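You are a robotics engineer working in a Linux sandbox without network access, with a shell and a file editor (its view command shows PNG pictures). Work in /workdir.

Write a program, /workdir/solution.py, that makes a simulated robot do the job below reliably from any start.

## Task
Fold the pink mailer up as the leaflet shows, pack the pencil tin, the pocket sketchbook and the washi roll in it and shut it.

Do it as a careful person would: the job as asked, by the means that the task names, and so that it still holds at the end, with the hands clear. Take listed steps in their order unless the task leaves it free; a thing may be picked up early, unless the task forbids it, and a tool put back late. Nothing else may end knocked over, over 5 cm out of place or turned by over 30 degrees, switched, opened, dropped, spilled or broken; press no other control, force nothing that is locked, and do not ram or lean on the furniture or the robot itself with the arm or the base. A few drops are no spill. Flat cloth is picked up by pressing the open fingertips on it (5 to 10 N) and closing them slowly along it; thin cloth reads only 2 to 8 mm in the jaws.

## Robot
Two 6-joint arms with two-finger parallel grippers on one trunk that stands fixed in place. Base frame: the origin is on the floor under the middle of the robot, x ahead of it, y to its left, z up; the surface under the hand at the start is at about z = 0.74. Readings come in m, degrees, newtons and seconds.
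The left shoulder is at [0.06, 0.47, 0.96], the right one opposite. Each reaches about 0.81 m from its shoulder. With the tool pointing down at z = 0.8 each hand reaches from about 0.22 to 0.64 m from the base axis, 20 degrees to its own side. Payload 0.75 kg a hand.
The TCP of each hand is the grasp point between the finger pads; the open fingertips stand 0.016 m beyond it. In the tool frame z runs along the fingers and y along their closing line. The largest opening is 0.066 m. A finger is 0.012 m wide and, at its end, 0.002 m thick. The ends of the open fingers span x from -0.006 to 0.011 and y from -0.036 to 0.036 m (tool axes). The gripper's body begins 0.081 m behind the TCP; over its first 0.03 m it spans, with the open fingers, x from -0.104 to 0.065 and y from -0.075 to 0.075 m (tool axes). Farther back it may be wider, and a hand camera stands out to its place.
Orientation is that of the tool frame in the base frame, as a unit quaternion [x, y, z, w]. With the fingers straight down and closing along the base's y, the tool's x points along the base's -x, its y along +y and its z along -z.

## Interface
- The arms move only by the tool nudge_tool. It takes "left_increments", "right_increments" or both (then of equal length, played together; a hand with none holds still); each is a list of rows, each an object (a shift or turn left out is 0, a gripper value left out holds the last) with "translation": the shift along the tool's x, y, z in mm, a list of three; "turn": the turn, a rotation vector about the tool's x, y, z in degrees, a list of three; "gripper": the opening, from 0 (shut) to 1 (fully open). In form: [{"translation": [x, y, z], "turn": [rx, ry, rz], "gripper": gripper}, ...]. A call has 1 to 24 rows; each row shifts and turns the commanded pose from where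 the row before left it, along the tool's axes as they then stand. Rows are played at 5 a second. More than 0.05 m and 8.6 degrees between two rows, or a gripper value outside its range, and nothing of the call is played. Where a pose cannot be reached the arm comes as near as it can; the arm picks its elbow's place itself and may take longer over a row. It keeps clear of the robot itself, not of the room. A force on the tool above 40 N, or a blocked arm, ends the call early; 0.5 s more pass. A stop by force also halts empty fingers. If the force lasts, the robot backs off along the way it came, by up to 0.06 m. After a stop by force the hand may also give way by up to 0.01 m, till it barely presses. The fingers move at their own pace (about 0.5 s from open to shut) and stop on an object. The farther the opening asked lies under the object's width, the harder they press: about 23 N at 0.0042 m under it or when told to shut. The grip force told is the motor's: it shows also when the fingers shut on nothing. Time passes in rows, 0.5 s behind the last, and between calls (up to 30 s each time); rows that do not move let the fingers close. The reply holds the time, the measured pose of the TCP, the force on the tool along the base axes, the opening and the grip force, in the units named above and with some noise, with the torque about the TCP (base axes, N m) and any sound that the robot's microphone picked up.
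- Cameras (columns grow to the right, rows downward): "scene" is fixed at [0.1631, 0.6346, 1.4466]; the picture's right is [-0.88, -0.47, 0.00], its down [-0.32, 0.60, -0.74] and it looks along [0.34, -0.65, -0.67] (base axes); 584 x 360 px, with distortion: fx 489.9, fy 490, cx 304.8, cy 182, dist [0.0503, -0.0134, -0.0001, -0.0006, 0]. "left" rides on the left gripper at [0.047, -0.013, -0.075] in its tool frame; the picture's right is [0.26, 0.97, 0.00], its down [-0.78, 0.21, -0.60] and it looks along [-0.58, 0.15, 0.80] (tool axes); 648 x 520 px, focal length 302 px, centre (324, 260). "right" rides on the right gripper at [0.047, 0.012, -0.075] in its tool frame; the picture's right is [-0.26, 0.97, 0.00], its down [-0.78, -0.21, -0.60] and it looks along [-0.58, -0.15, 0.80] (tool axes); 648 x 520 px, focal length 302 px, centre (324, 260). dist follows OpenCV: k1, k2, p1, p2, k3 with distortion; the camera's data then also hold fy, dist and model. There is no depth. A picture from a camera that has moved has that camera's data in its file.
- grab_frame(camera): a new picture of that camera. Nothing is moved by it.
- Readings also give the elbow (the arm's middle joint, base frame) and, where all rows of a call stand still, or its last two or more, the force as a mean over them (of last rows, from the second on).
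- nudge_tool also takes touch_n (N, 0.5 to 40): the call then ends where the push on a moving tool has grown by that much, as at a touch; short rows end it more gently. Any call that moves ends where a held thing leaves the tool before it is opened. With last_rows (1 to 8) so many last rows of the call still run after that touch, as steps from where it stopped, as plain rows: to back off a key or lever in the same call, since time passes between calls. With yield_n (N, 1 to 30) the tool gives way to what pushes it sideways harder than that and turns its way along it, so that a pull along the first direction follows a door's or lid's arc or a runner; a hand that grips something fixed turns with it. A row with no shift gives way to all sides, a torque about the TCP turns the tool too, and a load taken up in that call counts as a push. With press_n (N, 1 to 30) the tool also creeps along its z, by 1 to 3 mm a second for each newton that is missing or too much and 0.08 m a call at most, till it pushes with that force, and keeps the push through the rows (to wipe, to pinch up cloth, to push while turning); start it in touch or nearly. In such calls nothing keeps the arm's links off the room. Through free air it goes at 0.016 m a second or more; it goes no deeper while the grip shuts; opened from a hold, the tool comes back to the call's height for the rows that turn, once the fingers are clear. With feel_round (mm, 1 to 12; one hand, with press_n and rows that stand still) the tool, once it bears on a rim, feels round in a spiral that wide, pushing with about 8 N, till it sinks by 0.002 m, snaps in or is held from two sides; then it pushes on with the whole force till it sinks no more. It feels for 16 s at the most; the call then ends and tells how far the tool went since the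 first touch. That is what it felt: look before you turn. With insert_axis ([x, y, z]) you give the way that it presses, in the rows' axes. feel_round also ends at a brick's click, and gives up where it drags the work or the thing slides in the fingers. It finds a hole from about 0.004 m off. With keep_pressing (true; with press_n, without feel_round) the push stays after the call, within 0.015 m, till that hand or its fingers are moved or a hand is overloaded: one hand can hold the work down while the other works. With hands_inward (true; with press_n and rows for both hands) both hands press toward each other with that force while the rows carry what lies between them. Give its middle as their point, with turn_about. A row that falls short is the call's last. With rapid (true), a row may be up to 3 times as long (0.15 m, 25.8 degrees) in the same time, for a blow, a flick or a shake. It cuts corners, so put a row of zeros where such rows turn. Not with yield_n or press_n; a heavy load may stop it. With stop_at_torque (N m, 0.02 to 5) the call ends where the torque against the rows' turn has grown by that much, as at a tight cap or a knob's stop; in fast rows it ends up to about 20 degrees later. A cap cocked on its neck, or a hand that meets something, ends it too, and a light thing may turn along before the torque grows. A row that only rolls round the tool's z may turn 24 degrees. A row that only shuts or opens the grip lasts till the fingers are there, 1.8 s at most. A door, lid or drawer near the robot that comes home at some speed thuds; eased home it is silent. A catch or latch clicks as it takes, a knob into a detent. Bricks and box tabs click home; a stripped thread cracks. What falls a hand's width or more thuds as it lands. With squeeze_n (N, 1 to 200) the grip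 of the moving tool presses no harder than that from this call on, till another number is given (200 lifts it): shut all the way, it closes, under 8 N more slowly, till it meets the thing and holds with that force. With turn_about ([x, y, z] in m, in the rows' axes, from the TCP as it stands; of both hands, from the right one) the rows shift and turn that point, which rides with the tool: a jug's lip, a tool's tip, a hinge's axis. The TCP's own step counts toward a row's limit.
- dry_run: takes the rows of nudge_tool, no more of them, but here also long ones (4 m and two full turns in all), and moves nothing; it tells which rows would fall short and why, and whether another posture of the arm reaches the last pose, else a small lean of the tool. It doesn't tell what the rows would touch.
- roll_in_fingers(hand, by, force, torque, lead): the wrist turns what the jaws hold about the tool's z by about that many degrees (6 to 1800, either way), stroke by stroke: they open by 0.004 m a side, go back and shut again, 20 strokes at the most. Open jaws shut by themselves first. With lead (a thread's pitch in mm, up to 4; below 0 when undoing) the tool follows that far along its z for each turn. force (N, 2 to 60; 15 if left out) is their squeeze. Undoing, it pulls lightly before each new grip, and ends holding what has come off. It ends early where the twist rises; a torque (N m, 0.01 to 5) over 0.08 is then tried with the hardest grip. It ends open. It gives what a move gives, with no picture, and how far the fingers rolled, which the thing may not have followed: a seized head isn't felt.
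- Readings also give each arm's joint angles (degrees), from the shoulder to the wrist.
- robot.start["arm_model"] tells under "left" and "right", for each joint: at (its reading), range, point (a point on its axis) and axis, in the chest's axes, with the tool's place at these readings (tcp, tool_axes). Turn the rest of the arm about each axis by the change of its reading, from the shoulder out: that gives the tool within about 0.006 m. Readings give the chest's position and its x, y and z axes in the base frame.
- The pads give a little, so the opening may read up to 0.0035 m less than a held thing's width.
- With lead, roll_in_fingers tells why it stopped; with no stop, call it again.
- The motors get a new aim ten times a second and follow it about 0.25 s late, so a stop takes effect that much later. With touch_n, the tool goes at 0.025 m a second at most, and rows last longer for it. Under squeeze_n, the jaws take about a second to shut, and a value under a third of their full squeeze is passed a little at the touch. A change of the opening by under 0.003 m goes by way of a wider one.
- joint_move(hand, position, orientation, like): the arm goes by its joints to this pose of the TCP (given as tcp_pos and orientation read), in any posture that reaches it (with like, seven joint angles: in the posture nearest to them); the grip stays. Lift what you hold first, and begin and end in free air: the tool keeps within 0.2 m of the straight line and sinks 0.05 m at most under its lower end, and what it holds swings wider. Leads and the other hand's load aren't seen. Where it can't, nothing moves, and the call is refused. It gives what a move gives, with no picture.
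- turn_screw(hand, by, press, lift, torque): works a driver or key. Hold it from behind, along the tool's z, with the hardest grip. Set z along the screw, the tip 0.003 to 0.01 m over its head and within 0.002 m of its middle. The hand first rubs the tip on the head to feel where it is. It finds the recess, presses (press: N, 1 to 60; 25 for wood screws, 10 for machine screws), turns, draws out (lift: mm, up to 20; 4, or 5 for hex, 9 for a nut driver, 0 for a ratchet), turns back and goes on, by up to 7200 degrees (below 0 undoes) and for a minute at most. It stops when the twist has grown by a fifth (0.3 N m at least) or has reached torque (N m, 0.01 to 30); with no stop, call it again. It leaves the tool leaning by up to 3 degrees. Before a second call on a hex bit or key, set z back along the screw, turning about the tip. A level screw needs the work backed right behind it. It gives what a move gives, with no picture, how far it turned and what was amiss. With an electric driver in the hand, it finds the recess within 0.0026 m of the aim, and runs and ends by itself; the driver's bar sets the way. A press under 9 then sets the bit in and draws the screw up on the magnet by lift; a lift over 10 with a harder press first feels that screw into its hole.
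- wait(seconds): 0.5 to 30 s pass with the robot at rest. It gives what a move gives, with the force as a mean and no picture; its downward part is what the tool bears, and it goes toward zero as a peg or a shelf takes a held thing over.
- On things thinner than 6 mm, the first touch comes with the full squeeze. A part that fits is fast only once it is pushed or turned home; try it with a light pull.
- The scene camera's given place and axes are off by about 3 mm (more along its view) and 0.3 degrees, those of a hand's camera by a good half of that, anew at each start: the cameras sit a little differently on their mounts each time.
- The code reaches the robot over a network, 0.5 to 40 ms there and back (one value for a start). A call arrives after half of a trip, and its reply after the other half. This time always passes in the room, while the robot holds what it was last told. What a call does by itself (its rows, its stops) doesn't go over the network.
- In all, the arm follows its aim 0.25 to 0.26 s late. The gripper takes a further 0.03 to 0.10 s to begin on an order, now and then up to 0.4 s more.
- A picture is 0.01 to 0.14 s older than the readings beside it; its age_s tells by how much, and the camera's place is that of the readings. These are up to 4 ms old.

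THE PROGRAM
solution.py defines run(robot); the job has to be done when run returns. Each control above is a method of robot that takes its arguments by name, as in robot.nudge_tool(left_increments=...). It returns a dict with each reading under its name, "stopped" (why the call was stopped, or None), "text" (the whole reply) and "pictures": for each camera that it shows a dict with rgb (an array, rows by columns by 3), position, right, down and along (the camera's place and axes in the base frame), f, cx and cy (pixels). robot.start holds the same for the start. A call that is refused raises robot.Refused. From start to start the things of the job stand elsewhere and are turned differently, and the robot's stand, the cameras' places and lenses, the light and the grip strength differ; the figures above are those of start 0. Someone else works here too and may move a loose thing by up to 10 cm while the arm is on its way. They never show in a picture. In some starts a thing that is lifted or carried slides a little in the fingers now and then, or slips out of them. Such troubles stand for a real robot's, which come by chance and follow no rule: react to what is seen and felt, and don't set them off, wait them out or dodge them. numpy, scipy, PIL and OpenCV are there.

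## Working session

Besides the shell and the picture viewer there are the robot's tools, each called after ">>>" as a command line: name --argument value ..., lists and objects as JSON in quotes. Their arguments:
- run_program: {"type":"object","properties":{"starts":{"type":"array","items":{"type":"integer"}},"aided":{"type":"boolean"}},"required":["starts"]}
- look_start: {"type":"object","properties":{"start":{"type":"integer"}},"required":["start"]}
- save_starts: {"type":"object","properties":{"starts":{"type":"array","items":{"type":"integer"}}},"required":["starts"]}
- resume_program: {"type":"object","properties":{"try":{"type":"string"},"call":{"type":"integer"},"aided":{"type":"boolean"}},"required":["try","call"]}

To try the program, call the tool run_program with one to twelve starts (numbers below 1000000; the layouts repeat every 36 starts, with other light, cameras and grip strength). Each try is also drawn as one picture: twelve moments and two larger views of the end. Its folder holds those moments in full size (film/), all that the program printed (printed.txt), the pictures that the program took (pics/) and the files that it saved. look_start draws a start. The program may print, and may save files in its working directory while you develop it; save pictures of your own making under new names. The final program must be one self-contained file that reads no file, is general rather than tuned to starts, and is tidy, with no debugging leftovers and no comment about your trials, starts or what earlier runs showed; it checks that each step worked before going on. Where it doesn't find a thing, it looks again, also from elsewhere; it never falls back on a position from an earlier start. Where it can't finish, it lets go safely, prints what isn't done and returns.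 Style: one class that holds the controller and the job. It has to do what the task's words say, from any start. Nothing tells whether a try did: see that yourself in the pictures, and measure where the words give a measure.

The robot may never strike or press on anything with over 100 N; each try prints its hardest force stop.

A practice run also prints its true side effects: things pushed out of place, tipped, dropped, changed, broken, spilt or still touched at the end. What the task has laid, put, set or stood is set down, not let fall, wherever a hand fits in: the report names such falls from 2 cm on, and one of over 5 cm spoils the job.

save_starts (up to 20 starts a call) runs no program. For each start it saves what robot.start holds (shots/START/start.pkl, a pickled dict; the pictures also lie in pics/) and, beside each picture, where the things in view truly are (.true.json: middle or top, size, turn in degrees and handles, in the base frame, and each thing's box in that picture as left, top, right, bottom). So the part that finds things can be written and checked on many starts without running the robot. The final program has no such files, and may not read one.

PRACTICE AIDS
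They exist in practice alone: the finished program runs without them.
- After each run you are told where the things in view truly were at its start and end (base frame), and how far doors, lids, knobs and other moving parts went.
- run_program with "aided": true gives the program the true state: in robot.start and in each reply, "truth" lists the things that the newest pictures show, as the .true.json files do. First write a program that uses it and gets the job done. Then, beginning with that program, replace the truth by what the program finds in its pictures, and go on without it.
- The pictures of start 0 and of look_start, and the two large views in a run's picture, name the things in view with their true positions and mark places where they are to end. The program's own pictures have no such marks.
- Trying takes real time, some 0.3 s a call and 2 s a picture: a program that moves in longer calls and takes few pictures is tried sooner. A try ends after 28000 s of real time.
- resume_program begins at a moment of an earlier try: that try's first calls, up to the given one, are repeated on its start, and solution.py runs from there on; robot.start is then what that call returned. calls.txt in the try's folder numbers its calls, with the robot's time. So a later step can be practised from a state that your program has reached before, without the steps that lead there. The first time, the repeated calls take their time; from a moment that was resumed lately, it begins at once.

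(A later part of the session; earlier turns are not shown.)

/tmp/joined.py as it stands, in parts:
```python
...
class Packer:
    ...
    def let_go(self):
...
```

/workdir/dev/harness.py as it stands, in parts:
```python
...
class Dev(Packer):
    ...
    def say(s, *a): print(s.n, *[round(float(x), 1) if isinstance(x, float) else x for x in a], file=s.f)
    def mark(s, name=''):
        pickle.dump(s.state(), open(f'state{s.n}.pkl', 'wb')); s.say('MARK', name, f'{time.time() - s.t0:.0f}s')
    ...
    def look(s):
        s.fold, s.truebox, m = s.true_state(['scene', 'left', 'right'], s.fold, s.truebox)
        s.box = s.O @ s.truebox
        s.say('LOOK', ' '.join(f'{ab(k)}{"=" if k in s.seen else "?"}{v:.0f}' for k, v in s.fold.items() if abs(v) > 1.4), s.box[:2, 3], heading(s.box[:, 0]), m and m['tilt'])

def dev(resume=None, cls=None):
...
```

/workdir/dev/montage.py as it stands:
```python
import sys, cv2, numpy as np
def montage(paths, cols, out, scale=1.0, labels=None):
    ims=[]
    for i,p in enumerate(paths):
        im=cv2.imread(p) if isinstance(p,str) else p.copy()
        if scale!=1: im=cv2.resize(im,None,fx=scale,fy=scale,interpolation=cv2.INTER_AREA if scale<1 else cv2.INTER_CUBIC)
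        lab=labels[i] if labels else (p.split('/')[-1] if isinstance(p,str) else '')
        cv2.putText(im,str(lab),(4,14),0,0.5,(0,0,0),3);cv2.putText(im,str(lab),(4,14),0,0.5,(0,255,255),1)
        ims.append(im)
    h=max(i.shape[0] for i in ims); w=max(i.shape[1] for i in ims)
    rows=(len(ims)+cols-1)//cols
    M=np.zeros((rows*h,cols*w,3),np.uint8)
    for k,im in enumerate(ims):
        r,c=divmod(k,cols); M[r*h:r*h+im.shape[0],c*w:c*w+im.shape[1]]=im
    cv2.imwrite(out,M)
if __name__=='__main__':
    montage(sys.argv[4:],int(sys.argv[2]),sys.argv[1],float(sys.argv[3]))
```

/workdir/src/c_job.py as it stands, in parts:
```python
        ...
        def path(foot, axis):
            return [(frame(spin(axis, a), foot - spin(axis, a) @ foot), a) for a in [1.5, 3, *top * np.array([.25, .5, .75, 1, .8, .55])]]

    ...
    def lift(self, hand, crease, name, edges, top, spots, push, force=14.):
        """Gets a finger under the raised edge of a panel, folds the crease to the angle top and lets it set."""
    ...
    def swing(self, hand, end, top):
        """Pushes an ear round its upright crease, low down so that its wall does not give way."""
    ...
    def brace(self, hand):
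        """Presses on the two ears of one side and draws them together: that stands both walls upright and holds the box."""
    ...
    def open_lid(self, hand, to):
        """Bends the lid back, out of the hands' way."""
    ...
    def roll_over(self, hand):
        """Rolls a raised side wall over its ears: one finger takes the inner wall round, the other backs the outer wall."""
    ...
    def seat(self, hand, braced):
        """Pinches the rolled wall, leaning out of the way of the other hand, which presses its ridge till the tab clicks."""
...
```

```bash
cd /workdir; cat src/c_job.py; cat dev/harness.py; cat solution.py; cat o
```

```text
    # ------------------------------------------------------------ folding

    def placed(self, name, point, fold):
        """A point of a panel's outer face, and the pose of that panel."""
        T = panel_poses({**self.fold, **fold})[name]
        return apply(T, [*point, 0]), T

    def work(self, hand, stroke, hold=None, force=0.):
        """Holds the card down with the other hand and goes to the start of a stroke."""
        if hold:
            self.let_go()
            self.make_way(OTHER[hand], hold)
            self.hold(OTHER[hand], hold, force)
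        self.travel(hand, stroke[0])
        self.move({hand: stroke[1:2]})
        self.settle(hand, 2, 2)

    def make_way(self, hand, w):
        """Parks the other hand if it is in the way of this waypoint."""
        other = OTHER[hand]
        if hand_distance(self.here(other).pose, self.gap[other], self.arm_points(hand, w)) < 39:
            self.travel(other, self.parked(other))

    def nip(self, grips, path, force):
        """Presses one fingertip on a flat panel and squeezes its edge with the other, then carries that grip along a path."""
        self.let_go()

        def stroke(lean, grip, finger):
            name, edge = grip
            out = PANELS[name].out
            R = spin(out, lean) @ aim(pointing(heading(-out), 2.2), out * finger)
            foot = np.array([*edge, CARD + sole(R, OPEN)]) - out * (OPEN - 4)
            down, shut = way(foot, R, OPEN, -finger, -20 * Z), way(foot, R, OPEN - 4, -finger, -20 * Z)
            eased = way(foot, spin(np.cross(out, Z), .8) @ R, OPEN - 4, -finger, -20 * Z)
            carried = [eased._replace(pose=T @ eased.pose, fold={name: a}) for T, a in path(foot, np.cross(out, Z))]
            return [shifted(down, Z * 45), shifted(down, Z * 6), shifted(down, 0), down, shut, eased, *carried, shifted(carried[-1], Z * 60)]

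        strokes = list(itertools.starmap(stroke, itertools.product((0, 10, -10, 20, -20, 30, -30, 40, -40), grips, (1, -1))))
        options = [(*rated, hand) for hand in HANDS for rated in self.ranked(hand, strokes, [n for n, _ in grips])[:1]]
        if not options:
            raise Halt(f'the {grips[0][0]} is out of reach')
        room, ways, hand = max(options, key=lambda option: option[0] - np.degrees(np.arccos(-option[1][0].pose[2, 2])) / 8)
        self.say('nip', hand, room, ways[0].pose[:3, 2] * 100)
        for w in ways[3:-1:2]:
            self.make_way(hand, w)
        self.travel(hand, ways[0])
        self.move({hand: ways[1:2]})
        self.settle(hand, 1.2, 3, (1, 1, 0))
        self.move({hand: ways[2:4]}, 30, rest=1)
        self.move({hand: [ways[4]._replace(gap=40)]}, rest=5, squeeze_n=force)
        self.move({hand: [ways[5]._replace(gap=40)]})
        self.say('closed', self.opening(hand), self.miss(hand))
        self.move({hand: [w._replace(gap=40) for w in ways[6:-1]]}, 50)
        self.say('carried', self.opening(hand), self.miss(hand), self.peek(hand))
        held = self.opening(hand) > 50
        self.move({hand: [ways[-2]._replace(gap=OPEN), shifted(ways[-2], 0)._replace(gap=OPEN)]}, rest=2, squeeze_n=200)
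        self.move({hand: [ways[-1]._replace(gap=OPEN)]})
        return held

    def start(self, name, edges, top):
        """Turns a flat panel up till it keeps a little of the fold."""
        def path(foot, axis):
            return [(frame(spin(axis, a), foot - spin(axis, a) @ foot), a) for a in [1.5, 3, *top * np.array([.25, .5, .75, 1, .8, .55])]]

        return self.nip([(name, edge) for edge in edges], path, 12)

    def turn(self, to):
        """Slides the flat blank by an ear toward a pose."""
        moved = inv(self.box) @ to
        path = [(between(np.eye(4), moved, t), 0) for t in np.linspace(0, 1, 7)[1:]]
        if self.nip([(f'{side} {end} ear', (127.1 * s, y)) for side, s in SIDE.items() for end, y in (('back', 77), ('front', -77))],
                    lambda foot, axis: path, 16):
            self.box = to

    def lift(self, hand, crease, name, edges, top, spots, push, force=14.):
        """Gets a finger under the raised edge of a panel, folds the crease to the angle top and lets it set."""
        out = PANELS[crease].out
        axis, start = np.cross(out, Z), self.fold[crease]
        leans = np.array((0, 12, 24, 34)) * -SIDE[hand] * -out[1] if out[1] else (0, 12, -12, 24, -24)

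        def stroke(first, last, edge, lean, finger):
            def under(a, load=1):
                point, T = self.placed(name, edge, {crease: a})
                slant, gap = np.interp(a, (25, 110), (first, last)), np.interp(a, (55, 95), (OPEN, 30))
                R = spin(out, lean) @ aim(pointing(heading(-out), slant), out * finger)
                steep = spin(axis, max(a, 85 - slant))
                depth = min(11 + sole(R, OPEN), point[2] - 2.5 - sole(R, OPEN)) if a < 77 else 11 + sole(R, OPEN)
                inward = -out * np.interp(a, (20, 60), (push, 0))
                w = way(point - steep @ out * depth, R, gap, finger, (T[:3, 2] * push + inward) * load, {crease: a})
                return touching(w, apply(T, patch(name, *edge)), -steep[:, 2], finger)

            ways = [shifted(under(start), out * 8 + Z * 45), shifted(under(start), out * 8)]
            ways += [under(a) for a in np.linspace(start, top, int((top - start) / 12) + 2)]
            ways += [under(a, 0) for a in np.linspace(top, max(start, top * KEEPS - 10), 5)[1:]]
            return ways + [shifted(ways[-1], out * 8 + Z * 45)]

        strokes = itertools.starmap(stroke, itertools.product((22, 8), (8, 20, 32), edges, leans, (1, -1)))
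        self.press_through(hand, *self.plan(hand, strokes, spots, [name]), force, 5)

    def press_through(self, hand, ways, hold, force, back):
        self.say('tool', ways[0].pose[:3, 2] * 100)
        self.work(hand, ways, hold, force)
        self.move({hand: ways[2:-back]}, 70, rest=3)
        self.say('pressed', self.miss(hand), self.miss(self.holding), self.peek(hand))
        self.move({hand: ways[-back:]}, 80)
        self.fold.update({name: max(self.fold[name], a * KEEPS - 7) for name, a in ways[-back - 1].fold.items()})

    def push(self, hand, crease, name, contact, top, spots, load, force=20.):
        """Folds a crease that is already raised to the angle top, with shut fingertips on the outer face of a panel."""
        start = self.fold[crease]
        angles = np.linspace(start, top, int((top - start) / 18) + 2)
        contacts = [contact(a) for a in angles]
        places = [self.placed(name, point, fold) for point, _, fold in contacts]
        arm = np.concatenate([where - np.outer(np.arange(90, 220, 20), pointing(90 + 90 * SIDE[hand], 35)) for where, _ in places])
        cloud = np.concatenate([widened(arm, 70), self.obstacles()] + [card_points({**self.fold, **fold}) for *_, fold in contacts])
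        room, hold = self.best_hold(*self.holds(OTHER[hand], spots), cloud, 6)
        if hold is None:
            raise Halt('no room to hold the mailer')
        self.say('hold', round(room), apply(hold.pose, TIP), hold.pose[:3, 2] * 100)
        others = np.r_[thinned(widened(self.arm_points(OTHER[hand], hold), 8), 12), apply(inv(self.box), self.things)]
        ways = [Way(pose, 0., T[:3, 2] * load, fold)
                for pose, (_, T), (*_, fold) in zip(self.route(hand, name, contacts, others), places, contacts)]
        near = shifted(ways[0], -unit(ways[0].force) * 8)
        back = [shifted(w, 0) for w in ways[max(0, np.searchsorted(angles, top * KEEPS - 4) - 1):-1][::-1]]
        stroke = [shifted(near, -near.pose[:3, 2] * 35), near, *ways, *back, shifted(back[-1], -back[-1].pose[:3, 2] * 35)]
        self.press_through(hand, stroke, hold, force, len(back) + 1)

    def swing(self, hand, end, top):
        """Pushes an ear round its upright crease, low down so that its wall does not give way."""
        name, s = f'{hand} {end} ear', SIDE[hand]
        y = np.sign(PANELS[name].outline[0, 1])

        def contact(a):
            late = np.interp(a, (45, 85), (0, 1))
            return (s * (115 - 5 * late), y * (63 + 13 * late)), 16 + 12 * late, {name: a}

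        self.push(hand, name, name, contact, top, [(-10 * s, 0), (-25 * s, 0), (-45 * s, 0)], 2.3, 22)

    def brace(self, hand):
        """Presses on the two ears of one side and draws them together: that stands both walls upright and holds the box."""
        s, ears = SIDE[hand], [f'{hand} {end} ear' for end in ('front', 'back')]
        self.let_go()

        def stroke(tilt, finger):
            def at(t, force):
                fold = {name: self.fold[name] + (91 - self.fold[name]) * t for name in ('front wall', 'back wall', *ears)}
                front, back = [self.placed(ear, (116 * s, y), fold)[0] for ear, y in zip(ears, (-102.8, 102.8))]
                R = aim(pointing(heading(back - front) + 90 * s, tilt), (back - front) * finger)
                lower = unit(R[:, 2] * 61 + R[:, 0] * 22 * np.sign(R[2, 0]))
                tip = (front + back) / 2 + lower * 14 + R[:, 0] * 5.5 * np.sign(R[2, 0])
                return way(tip, R, min(OPEN, norm((back - front)[:2]) - 5), 0, -Z * force, fold)

            return [shifted(at(0, 0), Z * 50 + s * 15 * X), shifted(at(0, 0), Z * 10), at(0, 9), at(.5, 9), at(1, 9), at(1, 18)]

        ways = self.roomiest(hand, itertools.starmap(stroke, itertools.product((56, 50, 62), (1, -1))), ears)
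        self.make_way(hand, ways[2])
        self.work(hand, ways)
        self.move({hand: ways[2:]}, 15, rest=1)
        self.say('braced', self.opening(hand), self.miss(hand), self.peek(hand, OTHER[hand]))
        self.fold.update(ways[-1].fold)
        self.holding = hand

    def rock(self):
        """Shifts the bracing hand's load from one ear to the other."""
        w = self.here(self.holding)
        self.move({self.holding: [w._replace(pose=w.pose @ frame(p=TIP) @ frame(spin(Z, a)) @ frame(p=-TIP), gap=w.gap - 4)
                                  for a in (4, 8, 8, 0, -8, -8, 0)]})

    def open_lid(self, hand, to):
        """Bends the lid back, out of the hands' way."""
        def stroke(x, azimuth, tilt, roll):
            def at(a):
                point, T = self.placed('lid', (x * SIDE[hand], 195), {'lid': a})
                R = aim(pointing(90 + azimuth * SIDE[hand], tilt + (a - to) / 4), spin(Z, roll) @ X)
                return way(point + T[:3, 2] * 6, R, fold={'lid': a})

            ways = list(map(at, np.linspace(self.fold['lid'], to, 7)))
            return [shifted(ways[0], 15 * Z - 25 * Y), *ways, *ways[-2:2:-1], shifted(ways[3], 30 * Z - 15 * Y)]

        strokes = itertools.starmap(stroke, itertools.product((50,), (30, 15, 50), (30, 38, 22), range(0, 360, 45)))
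        ways = self.roomiest(hand, strokes, ['lid', 'tuck flap'])
        self.travel(hand, ways[0])
        self.move({hand: ways[1:8]}, 90, rest=2)
        self.say('lid', self.miss(hand), self.peek(hand, OTHER[hand]))
        self.move({hand: ways[8:]})
        self.fold['lid'] = to * KEEPS

    def roll_over(self, hand):
        """Rolls a raised side wall over its ears: one finger takes the inner wall round, the other backs the outer wall."""
        s, names = SIDE[hand], [f'{hand} {part}' for part in SIDE_WALL]
        first = np.array([self.fold[name] for name in names[:3]])
        stages = [*np.linspace(first, np.maximum(first, (90, 35, 38)), 5), (90, 46, 50), (90, 57, 63), (90, 66, 76), (90, 70, 88), (90, 68, 100), (90, 68, 108)]

        def stroke(early, tilt, y, finger):
            def at(outer, top, inner):
                fold = dict(zip(names, (outer, top, inner, 90, 90) if outer > 80 else (outer, top, inner)))
                lean = np.interp(outer + top + inner, (60, 100, 180, 240, 266), (46, 36, 20, 8, 0))
                R = spin(X, np.interp(lean, (20, 36), (tilt, early))) @ aim(pointing(90 + 90 * s, lean), -s * finger * X)
                point, T = self.placed(names[2], (192 * s, y), fold)
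                gap = np.clip((86 - s * point[0]) / np.cos(np.radians(lean)), 13, OPEN)
                w = way(point, R, gap, finger, T[:3, 2] * 2, fold)
                return touching(w, apply(T, patch(names[2], 192 * s, y)), -T[:3, 2], finger)

            ways = list(itertools.starmap(at, stages))
            near = shifted(ways[0], s * 10 * X)
            return [shifted(near, s * 30 * X + 20 * Z), near, *ways]

        ways = self.roomiest(hand, itertools.starmap(stroke, itertools.product((8, 0), (16, 8), (0, -8, 8), (s, -s))), names)
        self.work(hand, ways)
        self.move({hand: ways[2:]}, 55, rest=1)
        self.fold.update(ways[-1].fold)
        self.say('rolled', self.opening(hand), self.miss(hand), self.peek(hand, OTHER[hand]))

    def seat(self, hand, braced):
        """Pinches the rolled wall, leaning out of the way of the other hand, which presses its ridge till the tab clicks."""
        s, far, names = SIDE[hand], OTHER[hand], tuple(f'{hand} {part}' for part in SIDE_WALL)
        upright = aim(-Z, X * np.sign(self.here(hand).pose[0, 1]))
        turns = [aim(pointing(90 - s * (90 - azimuth), tilt), Z) @ spin(Z, roll) for tilt, azimuth, roll in itertools.product(
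            (28, 36, 20, 44, 52), (-15, 0, -30, 15), (90, 270, 60, 120, 240, 300, 45, 135, 225, 315))]
        presses = np.array([way(np.array([78.5 * s, y, 68.5]), R).pose for R in turns for y in (24, 34, 14)])
        room = np.min([self.reach(far, presses, 0), self.reach(far, presses @ frame(p=-45 * Z), 0),
                       hand_distance(presses, 0, card_points(self.fold), BODY) - 5,
                       hand_distance(presses, 0, card_points(self.fold, names), FINGERS) + 2], 0)
        options = []
        for tilt, y in (32, -8), (24, -16), (40, -8), (32, -16), (40, 0), (48, 0):
            pinch = way(np.array([80 * s, y, 48]), spin(X, tilt) @ upright, 14)
            free = np.minimum(room, min(8, self.clearance(hand, [pinch], names)))
            free[free > -6] = np.minimum(free[free > -6], hand_distance(presses[free > -6], 0, self.arm_points(hand, pinch)))
            options.append((free.max(), pinch, Way(presses[free.argmax()], 0., np.zeros(3), {})))
        free, pinch, press = max(options, key=lambda option: option[0])
        if free <= -6:
            raise Halt(f'no room to press the {names[1]}')
        self.say('seat', free, apply(pinch.pose, TIP), pinch.pose[:3, 2] * 100, apply(press.pose, TIP), press.pose[:3, 2] * 100, press.pose[:3, 0] * 100)
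        clicks = self.clicks
        self.move({hand: [pinch]}, 40)
        self.settle(hand, 2, 2)
        self.move({hand: [pinch._replace(gap=0)]}, rest=6, squeeze_n=6)
        self.say('pinched', self.opening(hand), self.miss(hand), self.peek(hand, far), tabinfo(self, hand))
        if braced:
            self.rock()
        self.let_go()
        self.say('released', self.opening(hand), self.miss(hand), self.peek(hand, far), tabinfo(self, hand))
        press = shifted(press, X * self.miss(hand)[0])
        self.travel(far, shifted(press, 12 * Z - 60 * press.pose[:3, 2]))
        for off in 0, -3, 3, -1, -6, 6:
            if self.clicks > clicks:
                break
            over = shifted(press, Z * 9 + X * s * off)
            self.move({far: [over]}, 50)
            self.settle(far, 1.2, 3, (1, .3, 0))
            for force in 7, 15, 24:
                self.move({far: [shifted(over, -10 * Z)._replace(force=force * (s * .2 * X - Z))]}, 25, rest=1)
                self.say('press', off, force, self.miss(far), self.peek(far), tabinfo(self, hand))
                if self.clicks > clicks or self.miss(far)[2] < -7:
                    break
            self.move({far: [over]}, 40)
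        self.move({far: [shifted(press, 12 * Z - 60 * press.pose[:3, 2])]})
        self.move({hand: [pinch._replace(gap=26)]}, rest=2, squeeze_n=200)
        self.move({hand: [shifted(pinch, -60 * pinch.pose[:3, 2])._replace(gap=26)]})
        return self.clicks > clicks

    def slide(self, hand, by):
        """Slides the mailer over the table with a fingertip on its base."""
        self.let_go()
        by = self.box[:3, :3].T @ [*by, 0]
        room, w = self.best_hold(*self.holds(hand, [(0, 0), (35 * SIDE[hand], -10)], by), self.obstacles())
        if w is None:
            raise Halt('no room to slide the mailer')
        self.make_way(hand, w)
        self.make_way(hand, shifted(w, by))
        self.hold(hand, w, 10)
        self.move({hand: [shifted(w, by * t)._replace(force=-10 * Z + 3.5 * unit(by)) for t in (.05, 1)]}, 50)
        self.say('slid', self.miss(hand))
        moved = frame(p=(by + self.miss(hand)) * [1, 1, 0])
        self.box = self.box @ moved
        self.let_go()
import sys, pickle, traceback, time, os
sys.path.insert(0, '/workdir/dev')
PARTS = sorted(f for f in os.listdir('/workdir/src') if f.endswith('.py'))
SOURCE = '\n'.join(open('/workdir/src/' + f).read() for f in PARTS)
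open('/tmp/joined.py', 'w').write(SOURCE)
exec(compile(SOURCE, '/tmp/joined.py', 'exec'))
np.set_printoptions(precision=1, suppress=True, linewidth=200)
def ab(k): return ''.join(w[0] for w in k.split()).upper()
def mm(T): T = T.copy(); T[:3, 3] *= 1000; return T

class Counting:
    def __init__(s, robot, dev): s.r, s.dev, s.start, s.Refused = robot, dev, robot.start, getattr(robot, 'Refused', Exception)
    def __getattr__(s, k):
        def call(**a):
            o = getattr(s.r, k)(**a); d = s.dev; d.n += 1
            for l in o.get('text', '').split('\n'):
                if k != 'grab_frame' and (':' not in l[:22] and 'joints allow' not in l or 'sound' in l or 'heard' in l): d.say('NOTE', l[:160])
            if o.get('stopped'): d.say('STOP', o['stopped'])
            if k != 'grab_frame':
                for h in HANDS:
                    if norm(o[h + '_force']) > 28: d.say('force', h, np.array(o[h + '_force']))
            if k == 'grab_frame':
                d.truth = {t['name'].replace('pink mailer ', ''): t for t in o.get('truth', [])}
                d.log.append(dict(n=d.n, cam=a['camera'], pic=o['pictures'][a['camera']], truth=d.truth,
                                  now={k: v for k, v in d.now.items() if k not in ('pictures', 'truth', 'text')},
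                                  state=pickle.loads(pickle.dumps(d.state()))))
            return o
        return call

class Dev(Packer):
    def __init__(s, robot, resume=None):
        s.n, s.log, s.f, s.t0 = 0, [], open('out.txt', 'w', buffering=1), time.time()
        super().__init__(Counting(robot, s))
        if resume:
            st = pickle.load(open(f'/workdir/runs/{resume[0]}/state{resume[1]}.pkl', 'rb'))
            if 'dq' in st:
                s.offsets, s.box, s.n, s.bias, s.going = st['dq'], mm(st['M']), st['n'], st['bias'], st['dirn']
                s.mount = {h: mm(T) for h, T in st['mount'].items()}
                s.commanded = {h: mm(T) for h, T in st['cmd'].items()}; s.goal = {h: mm(T) for h, T in st['goal'].items()}
                s.gap = {h: g * OPEN for h, g in st['grip'].items()}
                s.truebox = planar(366, -65, -102); s.O = s.box @ inv(s.truebox)
            else: s.__dict__.update(st)
    def state(s): return {k: v for k, v in s.__dict__.items() if k not in ('robot', 'now', 'log', 'f', 't0', 'truth', 'seen')}
    def say(s, *a): print(s.n, *[round(float(x), 1) if isinstance(x, float) else x for x in a], file=s.f)
    def mark(s, name=''):
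        pickle.dump(s.state(), open(f'state{s.n}.pkl', 'wb')); s.say('MARK', name, f'{time.time() - s.t0:.0f}s')
    def true_state(s, cams, fold, box):
        truth = {}
        for c in cams:
            s.robot.grab_frame(camera=c); truth.update(s.truth)
        s.seen = set(truth)
        fold = {**fold, **{k: t['now'] for k, t in truth.items() if k in CREASES}}
        A, B = [], []
        for k, t in truth.items():
            if k in CREASES and PANELS[k].parent == 'base':
                A.append(PANELS[k].hinge[:2]); B.append(np.array(t['pivot'][:2]) * 1000)
        m = truth.get('pink mailer')
        if m:
            yaw = m['yaw']
            A.append([0, 0]); B.append(np.array(m['centre'][:2]) * 1000)
            A, B = np.array(A), np.array(B); a, b = A - A.mean(0), B - B.mean(0)
            if len(A) > 3: yaw += np.clip(wrap(np.degrees(np.arctan2((a[:, 0] * b[:, 1] - a[:, 1] * b[:, 0]).sum(), (a * b).sum())) - yaw), -.5, .5)
            box = planar(*(B.mean(0) - spin(Z, yaw)[:2, :2] @ A.mean(0)), yaw)
        return fold, box, m
    def peek(s, *cams):
        fold, box, m = s.true_state(cams or ['scene'], s.fold, s.truebox)
        D = inv(s.truebox) @ box
        return ' '.join(f'{ab(k)}={v:.0f}' for k, v in fold.items() if abs(v - s.fold[k]) > 1.4) + f' | {D[0, 3]:.0f} {D[1, 3]:.0f} {heading(D[:, 0]):.1f} t{m and m["tilt"]}'
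    def look(s):
        s.fold, s.truebox, m = s.true_state(['scene', 'left', 'right'], s.fold, s.truebox)
        s.box = s.O @ s.truebox
        s.say('LOOK', ' '.join(f'{ab(k)}{"=" if k in s.seen else "?"}{v:.0f}' for k, v in s.fold.items() if abs(v) > 1.4), s.box[:2, 3], heading(s.box[:, 0]), m and m['tilt'])

def dev(resume=None, cls=None):
    def deco(f):
        def run(robot):
            d = (cls or Dev)(robot, resume)
            try: f(d)
            except Exception: d.say('\n'.join(l[:150] for l in traceback.format_exc().split('\n') if '^^' not in l)[-700:])
            d.mark('end'); pickle.dump(d.log, open('log.pkl', 'wb'))
        return run
    return deco

class Stepwise(Dev):
    """peeks at every waypoint of a stroke"""
    def press_through(s, hand, ways, hold, force, back):
        s.work(hand, ways, hold, force)
        for w in ways[2:-back]:
            s.move({hand: [w]}, 70)
            s.say({ab(k): round(v) for k, v in w.fold.items()}, apply(w.pose, TIP).round(), (w.pose[:3, 2] * 100).round(), 'miss', s.miss(hand), s.miss(s.holding), s.peek(hand, OTHER[hand]))
        s.wait(10)
        s.move({hand: ways[-back:]}, 80)
        s.let_go()

def tabinfo(s, side):
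    t = getattr(s,'truth',{})
    try: a = [t[side + ' ' + k]['now'] for k in ('outer wall', 'wall top', 'inner wall')]
    except KeyError: return '?'
    A = np.radians(np.cumsum(a))
    return f'{a} tab {83.2 + np.dot([63.2, 6.7, 64.4], np.cos(A)):.1f} {1.5 + np.dot([63.2, 6.7, 64.4], np.sin(A)):.2f} ' + ' '.join(str(t[k]['now']) if k in t else '-' for k in ('front wall', 'back wall'))
import sys; sys.path.insert(0,'/workdir/dev')
from harness import *
def job(s):
    s.clicks=0; s.look()
    s.lift('left','left outer wall','left inner wall',[(-214,-20)],100,[(10,0),(25,0),(45,0)],1.5,16); s.let_go(); s.look(); s.mark()
    s.brace('right'); s.mark(); s.open_lid('left',-100); s.look(); s.mark()
    s.roll_over('left'); s.mark(); s.say(s.seat('left',True)); s.look()
run=dev(('049_start29',292))(job)
#!/bin/bash
grep -v -e '^[0-9]* view' $(ls -d /workdir/runs/* | tail -1)/out.txt | sed 's/array//g; s/np.float64//g; s/  */ /g'
```

```bash
cd /workdir; ls runs | tail -12; cat dev/show.py; cat dev/fake.py; ls runs/069_start29 runs/069_start29/pics | head -60; cat runs/069_start29/out.txt | cut -c1-220
```

```text
061_start29
062_start29
063_start29
064_start29
065_start29
066_start29
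067_start1
067_start2
067_start3
067_start4
068_start29
069_start29
import sys,glob,pickle,cv2,numpy as np
sys.path.insert(0,'/workdir/dev')
from montage import montage
# show.py RUN cols scale n,n,n [x0,y0,x1,y1]
run=sorted(glob.glob(f'/workdir/runs/{sys.argv[1]}*'))[-1]
log=pickle.load(open(run+'/log.pkl','rb'))
ns=[int(x) for x in sys.argv[4].split(',')] if len(sys.argv)>4 and sys.argv[4]!='all' else [r['n'] for r in log]
c=[int(x) for x in sys.argv[5].split(',')] if len(sys.argv)>5 else None
rs=[r for r in log if r['n'] in ns]
ims=[np.ascontiguousarray((r['pic']['rgb'][c[1]:c[3],c[0]:c[2]] if c else r['pic']['rgb'])[:,:,::-1]) for r in rs]
montage(ims,int(sys.argv[2]),'/workdir/view/a.png',float(sys.argv[3]),[f"{r['n']} {r['cam']}" for r in rs])
print([(r['n'],r['cam'][0]) for r in log])
import sys; sys.path.insert(0,'/workdir/dev')
from harness import *
class FakeRobot:
    def __init__(s,n=29):
        s.start=pickle.load(open(f'/workdir/shots/{n}/start.pkl','rb')); s.o={k:v for k,v in s.start.items() if k not in('pictures','truth','text')}; s.o['stopped']=None; s.o['text']=''; s.calls=0; s.rows=0
        s.T={h:frame(Rotation.from_quat(s.o[h+'_orientation']).as_matrix(),np.array(s.o[h+'_tcp_pos'])*1000) for h in HANDS}
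    def nudge_tool(s,**a):
        s.calls+=1
        for h in HANDS:
            for r in a.get(h+'_increments',[]):
                s.rows+=1
                assert norm(r.get('translation',[0,0,0]))<=50 and norm(r.get('turn',[0,0,0]))<=8.6
                s.T[h]=s.T[h]@frame(spin(r.get('turn',[0,0,0]),1),r.get('translation',[0,0,0]))
                if 'gripper' in r: s.o[h+'_finger_gap']=max(r['gripper']*.066,.06*('squeeze_n' in a))
            q=inverse(h,s.T[h]); s.o[h+'_joint angles']=np.insert(q,2,0); s.o[h+'_tcp_pos']=s.T[h][:3,3]/1000; s.o[h+'_orientation']=Rotation.from_matrix(s.T[h][:3,:3]).as_quat()
        return dict(s.o)
    def wait(s,seconds): return dict(s.o)
class Off(Packer):
    quiet=('braced','lid','rolled','released','press','pinched','closed','carried','pressed','slid','travel','tool')
    def __init__(s,box,**fold):
        super().__init__(FakeRobot()); s.box=box; s.t=time.time()
        s.bias={h:np.zeros(6) for h in HANDS}
        s.set(**fold)
    def set(s,**fold):
        for k in CREASES:
            if ab(k) in fold: s.fold[k]=float(fold[ab(k)])
    def say(s,*a):
        if isinstance(a[0],list): return
        if a[0]=='travel' and a[2]<5 or a[0] not in s.quiet: print(*[round(float(x),1) if isinstance(x,float) else x for x in a],f'({time.time()-s.t:.1f}s)'); s.t=time.time()
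    def peek(s,*a): return ''
    def miss(s,h): return np.zeros(3)
    def explain(s,hand,ways,touched):
        out=[]
        for w in ways:
            fold={**s.fold,**w.fold}; P=panel_poses(fold); q=inverse(hand,s.box@w.pose)
            t=[(s.reach(hand,w.pose[None],w.gap)[0],'reach%s'%np.minimum(q-LIMITS[0],LIMITS[1]-q).argmin())]
            if s.holding==OTHER[hand]: t.append((hand_distance(w.pose,w.gap,s.arm_points(s.holding,s.here(s.holding)))-4,'hand'))
            for n in CREASES:
                c=apply(P[n],panel_points(n)); c=c[c[:,2]>5]
                t.append((hand_distance(w.pose,w.gap,c,BODY)-5,'B'+ab(n)))
                if n not in touched: t.append((hand_distance(w.pose,w.gap,c,FINGERS)+2,'F'+ab(n)))
            out.append('%.0f:%s'%min(t))
        print('   ',' '.join(out),ways[1].pose[:3,2].round(2)*100,ways[-2].pose[:3,2].round(2)*100,ways[1].pose[:3,0].round(1))
    def roomiest(s,hand,strokes,touched):
        strokes=list(strokes)
        try: w=super().roomiest(hand,strokes,touched)
        except Halt:
            s.explain(hand,max(strokes,key=lambda k:s.clearance(hand,k,touched)),touched); raise
        if s.clearance(hand,w,touched)<3: s.explain(hand,w,touched)
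        return w
runs/069_start29:
calls.txt
film
film.png
log.pkl
out.txt
pics
printed.txt
solution.py
state312.pkl
state318.pkl
state327.pkl
state333.pkl
state379.pkl

runs/069_start29/pics:
335_right.json
335_right.png
336_scene.json
336_scene.png
337_left.json
337_left.png
338_right.json
338_right.png
350_left.json
350_left.png
354_scene.json
354_scene.png
355_left.json
355_left.png
356_right.json
356_right.png
361_right.json
361_right.png
362_left.json
362_left.png
366_left.json
366_left.png
367_right.json
367_right.png
369_scene.json
369_scene.png
370_left.json
370_left.png
371_right.json
371_right.png
376_left.json
376_left.png
377_right.json
377_right.png
382_left.json
382_left.png
383_right.json
383_right.png
387_left.json
387_left.png
388_right.json
388_right.png
392_right.json
392_right.png
295 LOOK FW=76 BW=70 L=6 LFE?76 LBE=66 LIW?11 RFE=74 RBE=74 RLW=18 RIW=14 [394.6 -51.8] -88.7 0
295 plan left 5.0 hold [25.   0.   4.5] [-39.3  10.5 -91.4]
295 tool [ 37.5   0.  -92.7]
295 travel left 28 14 23
297 travel right 17 14 29
301 travel left 33 14 9
306 pressed [ 2.3 -2.8 -5.3] [ 1.  -0.5 -0.5] BW=68 LFE=90 LBE=90 LOW=90 LWT=10 LIW=28 | -0 0 -0.0 t0
312 LOOK FW=76 BW=68 L=6 LFE=76 LBE?66 LOW?50 LIW=15 RFE=74 RBE=74 RLW=18 RIW?14 [394.5 -51.5] -88.6 0
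312 MARK  34s
312 room right right front ear -6.3
312 travel right 9 9 23
316 force right [-7.3 -9.1 32.5]
318 braced 20.9 [2.5 5.6 3.4] FW=82 BW=90 RFE=81 RBE=84 RLW=10 | -1 1 0.2 t0
318 MARK  46s
318 room left lid 10.0
318 travel left 0 0 28
319 force right [-5.2 -6.  30.9]
320 force right [-4.6 -5.7 30.2]
321 force right [-3.8 -4.9 30.4]
323 lid [ 3.  -3.7 -2.5] FW=82 BW=89 L=-100 LBE=68 LOW=10 RFE=81 RBE=85 RLW=13 | -2 2 -0.1 t0
324 force right [-3.1 -3.9 30.2]
327 LOOK FW=82 BW=89 L=-54 LFE?76 LBE?66 LOW?50 LIW?15 RFE=81 RBE=85 RLW=13 RIW=15 [396.9 -49.5] -88.4 0
327 MARK  66s
327 room left left outer wall 10.0
327 travel left 19 14 28
328 force right [-3.5 -3.8 29.9]
329 force right [-3.8 -4.3 29.1]
330 force right [-3. -4. 30.]
331 force right [-2.6 -3.5 28.5]
333 rolled 13.5 [-6.1  1.7 -4.9] LFE=76 LBE=64 LOW=8 LWT=1 LIW=14 | -0 0 -0.1 t0
333 MARK  82s
333 seat 7.2 [-80.   0.  48.] [  0.   74.3 -66.9] [-78.5  24.   68.5] [-45.3 -12.2 -88.3] [-85.3 -22.9  46.9]
334 force right [-2.4 -3.6 29.3]
335 force right [-3.1 -4.2 28.3]
336 force right [-3.2 -3.8 29.4]
337 force right [-3.3 -4.1 29.1]
339 pinched 2.0 [1.4 0.7 0.3] LBE=64 LOW=8 LWT=1 | -0 1 -0.3 t0 ?
344 released 2.3 [2.3 0.6 2.6] BW=76 LFE=94 LBE=64 LOW=17 LWT=1 LIW=14 RFE=74 RBE=74 | -2 0 0.1 t2 [17.2, 0.9, 14.4] tab 204.3 56.87 81.4 75.6
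344 travel right 14 14 8
348 press 0 7 [  2.4  -6.1 -13.3] FW=81 BW=76 L=-52 LFE=94 LBE=64 LOW=17 LWT=1 LIW=14 RFE=74 RBE=74 | -1 1 0.3 t3 [17.3, 0.9, 14.4] tab 204.2 57.08 80.6 75.5
354 press -3 7 [  0.6  -6.9 -12.8] FW=80 BW=75 L=-52 LFE=93 LBE=64 LOW=17 LWT=1 LIW=14 RFE=74 RBE=74 | -0 1 0.3 t3 [17.3, 0.9, 14.4] tab 204.2 57.08 80.2 75.4
358 press 3 7 [  1.2  -6.7 -13.5] FW=80 BW=75 L=-52 LFE=93 LBE=64 LOW=17 LWT=1 LIW=14 RFE=74 RBE=74 | -0 1 0.4 t4 [17.3, 0.9, 14.4] tab 204.2 57.08 79.9 75.4
363 press -1 7 [  2.1  -5.9 -13. ] FW=80 BW=75 L=-52 LFE=93 LBE=64 LOW=17 LWT=1 LIW=14 RFE=74 RBE=74 | 0 1 0.7 t4 [17.3, 0.9, 14.4] tab 204.2 57.08 79.6 75.3
368 press -6 7 [  0.6  -6.4 -11.9] FW=79 BW=75 L=-52 LFE=93 LBE=64 LOW=17 LWT=1 LIW=14 RFE=74 RBE=74 | 0 1 0.4 t4 [17.3, 0.9, 14.4] tab 204.2 57.08 79.3 75.3
372 press 6 7 [  0.8  -6.7 -14.4] FW=79 BW=75 L=-52 LFE=93 LBE=64 LOW=17 LWT=1 LIW=14 RFE=74 RBE=74 | 1 1 0.4 t4 [17.3, 0.9, 14.4] tab 204.2 57.08 79.1 75.3
376 False
379 LOOK FW=79 BW=74 L=-52 LFE=76 LBE=64 LOW=17 LIW=14 RFE?81 RBE?85 RLW=13 RIW?15 [397.5 -50.6] -87.5 0
379 MARK end 134s
```

View /workdir/start0/pics/000_scene.png

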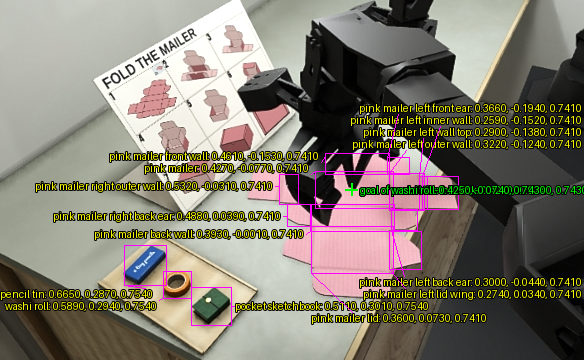

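```bash
cd /workdir; python dev/show.py 069 3 0.7 310,311,312,317,318,326
```

```text
[(293, 's'), (294, 'l'), (295, 'r'), (306, 'l'), (310, 's'), (311, 'l'), (312, 'r'), (317, 'r'), (318, 'l'), (322, 'l'), (323, 'r'), (325, 's'), (326, 'l'), (327, 'r'), (332, 'l'), (333, 'r'), (338, 'l'), (339, 'r'), (343, 'l'), (344, 'r'), (348, 'r'), (354, 'r'), (358, 'r'), (363, 'r'), (368, 'r'), (372, 'r'), (377, 's'), (378, 'l'), (379, 'r')]
```

View /workdir/view/a.png

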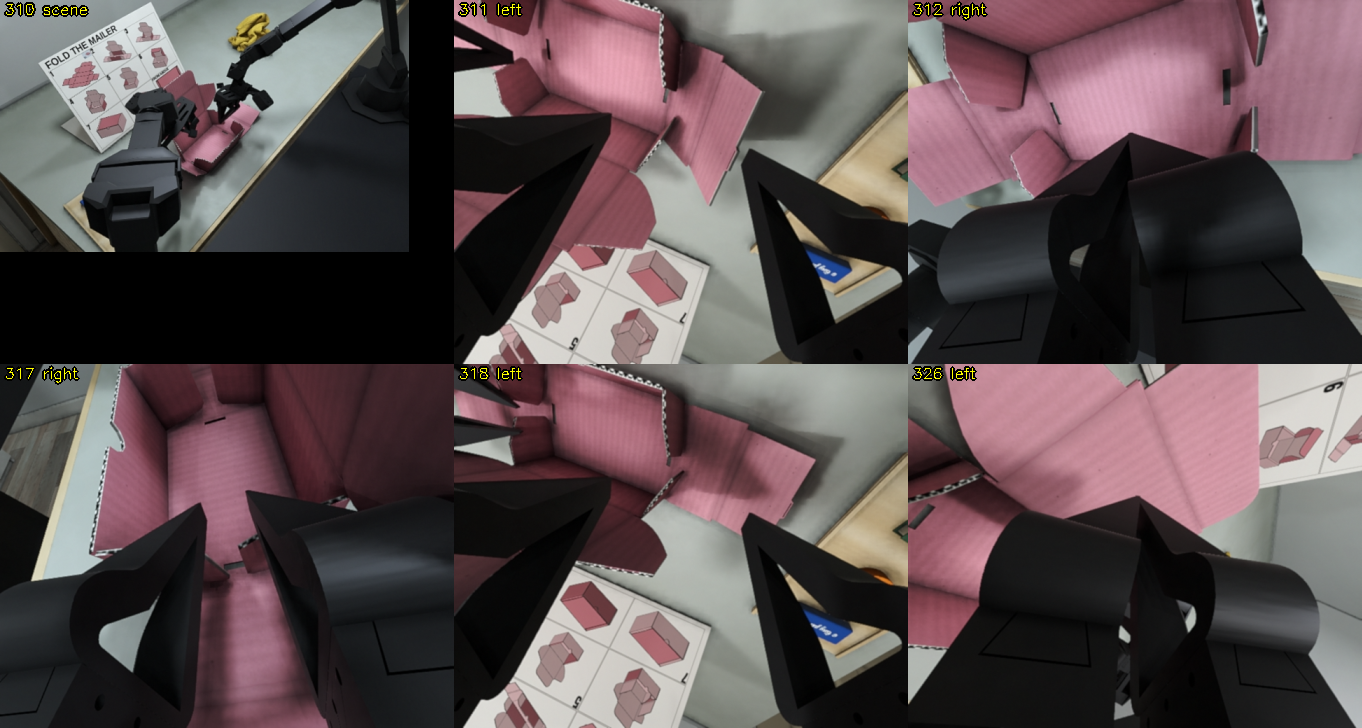

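```bash
cd /workdir; cat runs/049_start29/solution.py; grep -v -e travel -e force -e tool runs/049_start29/out.txt | cut -c1-200; cat > solution.py <<'E'
import sys; sys.path.insert(0,'/workdir/dev')
from harness import *
def job(s):
    s.clicks=0; s.look()
    for side in ('left','right'):
        for end in ('back','front'):
            s.swing(side,end,165)
        s.let_go(); s.look(); s.mark()
run=dev(('049_start29',292))(job)
E
```

```text
import sys; sys.path.insert(0,'/workdir/dev')
from harness import *
def job(s):
    s.swing('right','back',120); s.look(); s.mark()
    for side in HANDS[::-1]:
        sx=SIDE[side]
        s.lift(side,f'{side} outer wall',f'{side} inner wall',[(214*sx,-20)],100,[(-10*sx,0),(-25*sx,0),(-45*sx,0)],1.5,16); s.look(); s.mark()
        s.roll_over(side); s.look(); s.mark()
        assert s.fold[f'{side} outer wall']>80
run=dev(('048_start29',272))(job)
272 hold 6 [-10.    0.    5.3] [ 35.2  20.3 -91.4]
286 pressed [-2.8  1.9  1.7] [ 0.6  0.  -0.7] BW=71 RBE=125 | 1 0 -0.2 t0
292 LOOK FW=76 BW=70 L=6 LFE=76 LBE=66 LIW=11 RFE=74 RBE=74 RLW=18 RIW=14 [394.6 -51.8] -88.7 0
292 MARK  38s
292 plan right 5.0 hold [-10.    0.    5.2] [ 39.3  10.5 -91.4]
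302 pressed [-1.1 -0.3  0.1] [ 0.1  1.8 -0.6] RFE=90 RBE=90 ROW=90 RWT=9 RIW=28 | 1 0 0.0 t0
308 LOOK FW=75 BW=70 L=6 LFE=76 LBE=66 LIW=11 RFE=74 RBE=74 RLW=18 RIW=16 [394.8 -52.6] -88.6 0
308 MARK  75s
308 Traceback (most recent call last):
  File "/workdir/dev/harness.py", line 77, in run
    try: f(d)
  File "solution.py", line 8, in job
    s.roll_over(side); s.look(); s.mark()
  File "/tmp/joined.py", line 755, in roll_over
    ways, hold = self.plan(hand, strokes, [(-25 * s, 0), (-45 * s, 0)], [*names, *ears])
  File "/tmp/joined.py", line 542, in plan
    raise Halt('no room for the hands')
RuntimeError: no room for the hands

308 MARK end 76s
```

>>> resume_program --try "049_start29" --call 292 --aided true

```text
start 29: the program ran to its end; ended at 642 s after 63 calls; force stops 0; side effects: none; picture: runs/070_start29/film.png
truly, at the start (base frame, m): pink mailer middle [0.366, -0.065, 0.741], turned -102.0 degrees; pencil tin middle [0.52, 0.273, 0.754], turned -90.0 degrees; pink mailer inside top [0.37, -0.066, 0.743], turned -102.0 degrees; pocket sketchbook middle [0.367, 0.285, 0.754], turned -11.0 degrees; washi roll middle [0.445, 0.279, 0.754], turned -95.0 degrees; pink mailer front wall middle [0.286, -0.048, 0.741], turned to 0.0 degrees (shut 90.0, open 0.0); pink mailer back wall middle [0.448, -0.083, 0.741], turned to -0.0 degrees (shut 90.0, open 0.0); pink mailer right outer wall middle [0.342, -0.178, 0.741], turned to -0.0 degrees (shut 90.0, open 0.0); pink mailer right front ear middle [0.265, -0.148, 0.741], turned to -0.0 degrees (shut 90.0, open 0.0); order board middle [0.445, 0.279, 0.745], turned -95.0 degrees; pink mailer left front ear middle [0.308, 0.052, 0.741], turned to -0.0 degrees (shut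 90.0, open 0.0); pink mailer left outer wall middle [0.39, 0.047, 0.741], turned to -0.0 degrees (shut 90.0, open 0.0); pink mailer right back ear middle [0.425, -0.182, 0.741], turned to 0.0 degrees (shut 90.0, open 0.0); pink mailer right wall top middle [0.335, -0.212, 0.741], turned to -0.0 degrees (shut 90.0, open 0.0); pink mailer left back ear middle [0.468, 0.018, 0.741], turned to 0.0 degrees (shut 90.0, open 0.0); pink mailer left wall top middle [0.398, 0.081, 0.741], turned to -0.0 degrees (shut 90.0, open 0.0)
truly, at the end (base frame, m): pink mailer middle [0.393, -0.057, 0.741], turned -89.0 degrees; pencil tin middle [0.52, 0.273, 0.754], turned -90.0 degrees; pink mailer inside top [0.397, -0.057, 0.743], turned -89.0 degrees; pocket sketchbook middle [0.367, 0.285, 0.754], turned -11.0 degrees; washi roll middle [0.445, 0.279, 0.754], turned -95.0 degrees; pink mailer right front ear middle [0.353, -0.138, 0.778], turned to 90.1 degrees (shut 90.0, open 0.0); pink mailer left front ear middle [0.35, 0.023, 0.778], turned to 87.9 degrees (shut 90.0, open 0.0); pink mailer right outer wall middle [0.396, -0.172, 0.742], turned to 0.1 degrees (shut 90.0, open 0.0); pink mailer right wall top middle [0.396, -0.207, 0.742], turned to -0.2 degrees (shut 90.0, open 0.0); pink mailer left back ear middle [0.438, 0.027, 0.779], turned to 80.8 degrees (shut 90.0, open 0.0); pink mailer front wall middle [0.331, -0.059, 0.771], turned to 68.6 degrees (shut 90.0, open 0.0); pink mailer right back ear middle [0.441, -0.139, 0.779], turned to 84.4 degrees (shut 90.0, open 0.0); pink mailer right inner wall middle [0.397, -0.24, 0.749], turned to 13.9 degrees (shut 90.0, open 0.0); pink mailer back wall middle [0.46, -0.056, 0.77], turned to 62.1 degrees (shut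 90.0, open 0.0); pink mailer lid middle [0.493, -0.056, 0.843], turned to 5.8 degrees (shut 90.0, open 0.0); pink mailer left outer wall middle [0.391, 0.058, 0.742], turned to 0.0 degrees (shut 90.0, open 0.0)
truly, parts that move: pink mailer front wall turns from 90 (shut) to 0 (open) degrees: 0 at the start, 0 to 76.2 on the way, 68.6 at the end; pink mailer back wall turns from 90 (shut) to 0 (open) degrees: -0 at the start, -0 to 70.5 on the way, 62.1 at the end; pink mailer right outer wall turns from 90 (shut) to 0 (open) degrees: -0 at the start, -0 to 0.1 on the way, 0.1 at the end; pink mailer right front ear turns from 90 (shut) to 0 (open) degrees: -0 at the start, -0 to 172 on the way, 90.1 at the end; pink mailer left front ear turns from 90 (shut) to 0 (open) degrees: -0 at the start, -0 to 168.5 on the way, 87.9 at the end; pink mailer left outer wall turns from 90 (shut) to 0 (open) degrees: -0 at the start, -0 to -0 on the way, 0 at the end; pink mailer right back ear turns from 90 (shut) to 0 (open) degrees: 0 at the start, 0 to 161.1 on the way, 84.4 at the end; pink mailer right wall top turns from 90 (shut) to 0 (open) degrees: -0 at the start, -0.2 to -0 on the way, -0.2 at the end
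```

```bash
cd /workdir; ./o | grep -v -e travel -e force
```

```text
295 LOOK FW=76 BW=70 L=6 LFE?76 LBE=66 LIW?11 RFE=74 RBE=74 RLW=18 RIW=14 [394.6 -51.8] -88.7 0
295 hold 6 [10. 0. 5.] [-35.2 20.3 -91.4]
295 tool [ 74.8 33.3 -57.4]
308 pressed [-2.1 3.8 -0.2] [1.3 0.3 0.6] BW=56 LBE=154 | -0 0 -0.0 t0
309 hold 6 [10. 0. 5.] [-35.2 20.3 -91.4]
309 tool [ 70.4 -15. -69.5]
320 pressed [ 1.7 -8.4 -0.7] [1.5 1.7 0.5] FW=66 BW=62 LFE=168 LBE=81 | -0 0 0.0 t0
326 LOOK FW=69 BW=62 L=6 LFE=88 LBE=81 LIW=11 RFE=74 RBE=74 RLW=18 RIW?14 [394.6 -51.6] -88.7 0
326 MARK 68s
326 hold 6 [-10. 0. 4.] [ 40.7 0. -91.4]
326 tool [-74.8 33.3 -57.4]
337 pressed [-0.4 1.4 0.3] [-2.2 2.7 -1.5] BW=57 RBE=161 | 0 0 0.0 t0
338 hold 6 [-10. 0. 4.] [ 40.7 0. -91.4]
338 tool [-70.4 -15. -69.5]
349 pressed [ 0.7 -4.7 -1.3] [-0.8 -0.7 -1.9] FW=66 RFE=172 RBE=84 | 0 -0 -0.2 t0
355 LOOK FW=69 BW=62 L=6 LFE=88 LBE=81 LIW?11 RFE=90 RBE=84 RLW?18 RIW=14 [394.6 -51.8] -88.7 0
355 MARK 134s
355 MARK end 134s
```

```bash
cd /workdir; cat > solution.py <<'E'
import sys; sys.path.insert(0,'/workdir/dev')
from harness import *
def job(s):
    s.look()
    s.brace('right'); s.mark(); s.open_lid('left',-100); s.look(); s.mark()
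    s.lift('left','left outer wall','left inner wall',[(-214,-20)],100,None,1.5,16); s.look(); s.mark()
    s.roll_over('left'); s.mark(); s.say(s.seat('left',True)); s.look()
run=dev(('070_start29',355))(job)
E
```

```text
(no output)
```

>>> resume_program --try "070_start29" --call 355 --aided true

```text
start 29: the program ran to its end; ended at 750 s after 116 calls; force stops 0; side effects: none; picture: runs/071_start29/film.png
truly, at the start (base frame, m): pink mailer middle [0.366, -0.065, 0.741], turned -102.0 degrees; pencil tin middle [0.52, 0.273, 0.754], turned -90.0 degrees; pink mailer inside top [0.37, -0.066, 0.743], turned -102.0 degrees; pocket sketchbook middle [0.367, 0.285, 0.754], turned -11.0 degrees; washi roll middle [0.445, 0.279, 0.754], turned -95.0 degrees; pink mailer front wall middle [0.286, -0.048, 0.741], turned to 0.0 degrees (shut 90.0, open 0.0); pink mailer back wall middle [0.448, -0.083, 0.741], turned to -0.0 degrees (shut 90.0, open 0.0); pink mailer right outer wall middle [0.342, -0.178, 0.741], turned to -0.0 degrees (shut 90.0, open 0.0); pink mailer right front ear middle [0.265, -0.148, 0.741], turned to -0.0 degrees (shut 90.0, open 0.0); order board middle [0.445, 0.279, 0.745], turned -95.0 degrees; pink mailer left front ear middle [0.308, 0.052, 0.741], turned to -0.0 degrees (shut 90.0, open 0.0); pink mailer left outer wall middle [0.39, 0.047, 0.741], turned to -0.0 degrees (shut 90.0, open 0.0); pink mailer right back ear middle [0.425, -0.182, 0.741], turned to 0.0 degrees (shut 90.0, open 0.0); pink mailer right wall top middle [0.335, -0.212, 0.741], turned to -0.0 degrees (shut 90.0, open 0.0); pink mailer left back ear middle [0.468, 0.018, 0.741], turned to 0.0 degrees (shut 90.0, open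 0.0); pink mailer left wall top middle [0.398, 0.081, 0.741], turned to -0.0 degrees (shut 90.0, open 0.0)
truly, at the end (base frame, m): pink mailer middle [0.378, -0.061, 0.741], turned -89.0 degrees; pencil tin middle [0.52, 0.273, 0.754], turned -90.0 degrees; pocket sketchbook middle [0.367, 0.285, 0.754], turned -11.0 degrees; washi roll middle [0.445, 0.279, 0.754], turned -95.0 degrees; pink mailer left wall top middle [0.376, 0.019, 0.806], turned to 73.0 degrees (shut 90.0, open 0.0); pink mailer left front ear middle [0.346, 0.018, 0.772], turned to 89.4 degrees (shut 90.0, open 0.0); pink mailer left inner wall middle [0.376, 0.012, 0.776], turned to 100.0 degrees (shut 90.0, open 0.0); pink mailer left outer wall middle [0.376, 0.022, 0.773], turned to 89.3 degrees (shut 90.0, open 0.0); pink mailer left back ear middle [0.41, 0.019, 0.775], turned to 89.3 degrees (shut 90.0, open 0.0); pink mailer lid middle [0.48, -0.059, 0.833], turned to -44.6 degrees (shut 90.0, open 0.0); pink mailer front wall middle [0.325, -0.063, 0.773], turned to 87.7 degrees (shut 90.0, open 0.0); pink mailer left lid wing middle [0.477, 0.036, 0.833], turned to 0.0 degrees (shut 90.0, open 0.0); pink mailer tuck flap middle [0.542, -0.058, 0.879], turned to 0.2 degrees (shut 90.0, open 0.0); pink mailer back wall middle [0.435, -0.06, 0.773], turned to 81.0 degrees (shut 90.0, open 0.0); pink mailer right lid wing middle [0.477, -0.153, 0.839], turned to 17.8 degrees (shut 90.0, open 0.0); pink mailer right front ear middle [0.35, -0.144, 0.772], turned to 86.0 degrees (shut 90.0, open 0.0)
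truly, parts that move: pink mailer front wall turns from 90 (shut) to 0 (open) degrees: 0 at the start, 0 to 88.3 on the way, 87.7 at the end; pink mailer back wall turns from 90 (shut) to 0 (open) degrees: -0 at the start, -0 to 84.4 on the way, 81 at the end; pink mailer right outer wall turns from 90 (shut) to 0 (open) degrees: -0 at the start, -0 to 3.3 on the way, 0.5 at the end; pink mailer right front ear turns from 90 (shut) to 0 (open) degrees: -0 at the start, -0 to 172 on the way, 86 at the end; pink mailer left front ear turns from 90 (shut) to 0 (open) degrees: -0 at the start, -0 to 90 on the way, 89.4 at the end; pink mailer left outer wall turns from 90 (shut) to 0 (open) degrees: -0 at the start, -0 to 90.4 on the way, 89.3 at the end; pink mailer right back ear turns from 90 (shut) to 0 (open) degrees: 0 at the start, 0 to 161.1 on the way, 84.3 at the end; pink mailer right wall top turns from 90 (shut) to 0 (open) degrees: -0 at the start, -1.3 to -0 on the way, -1.1 at the end
```

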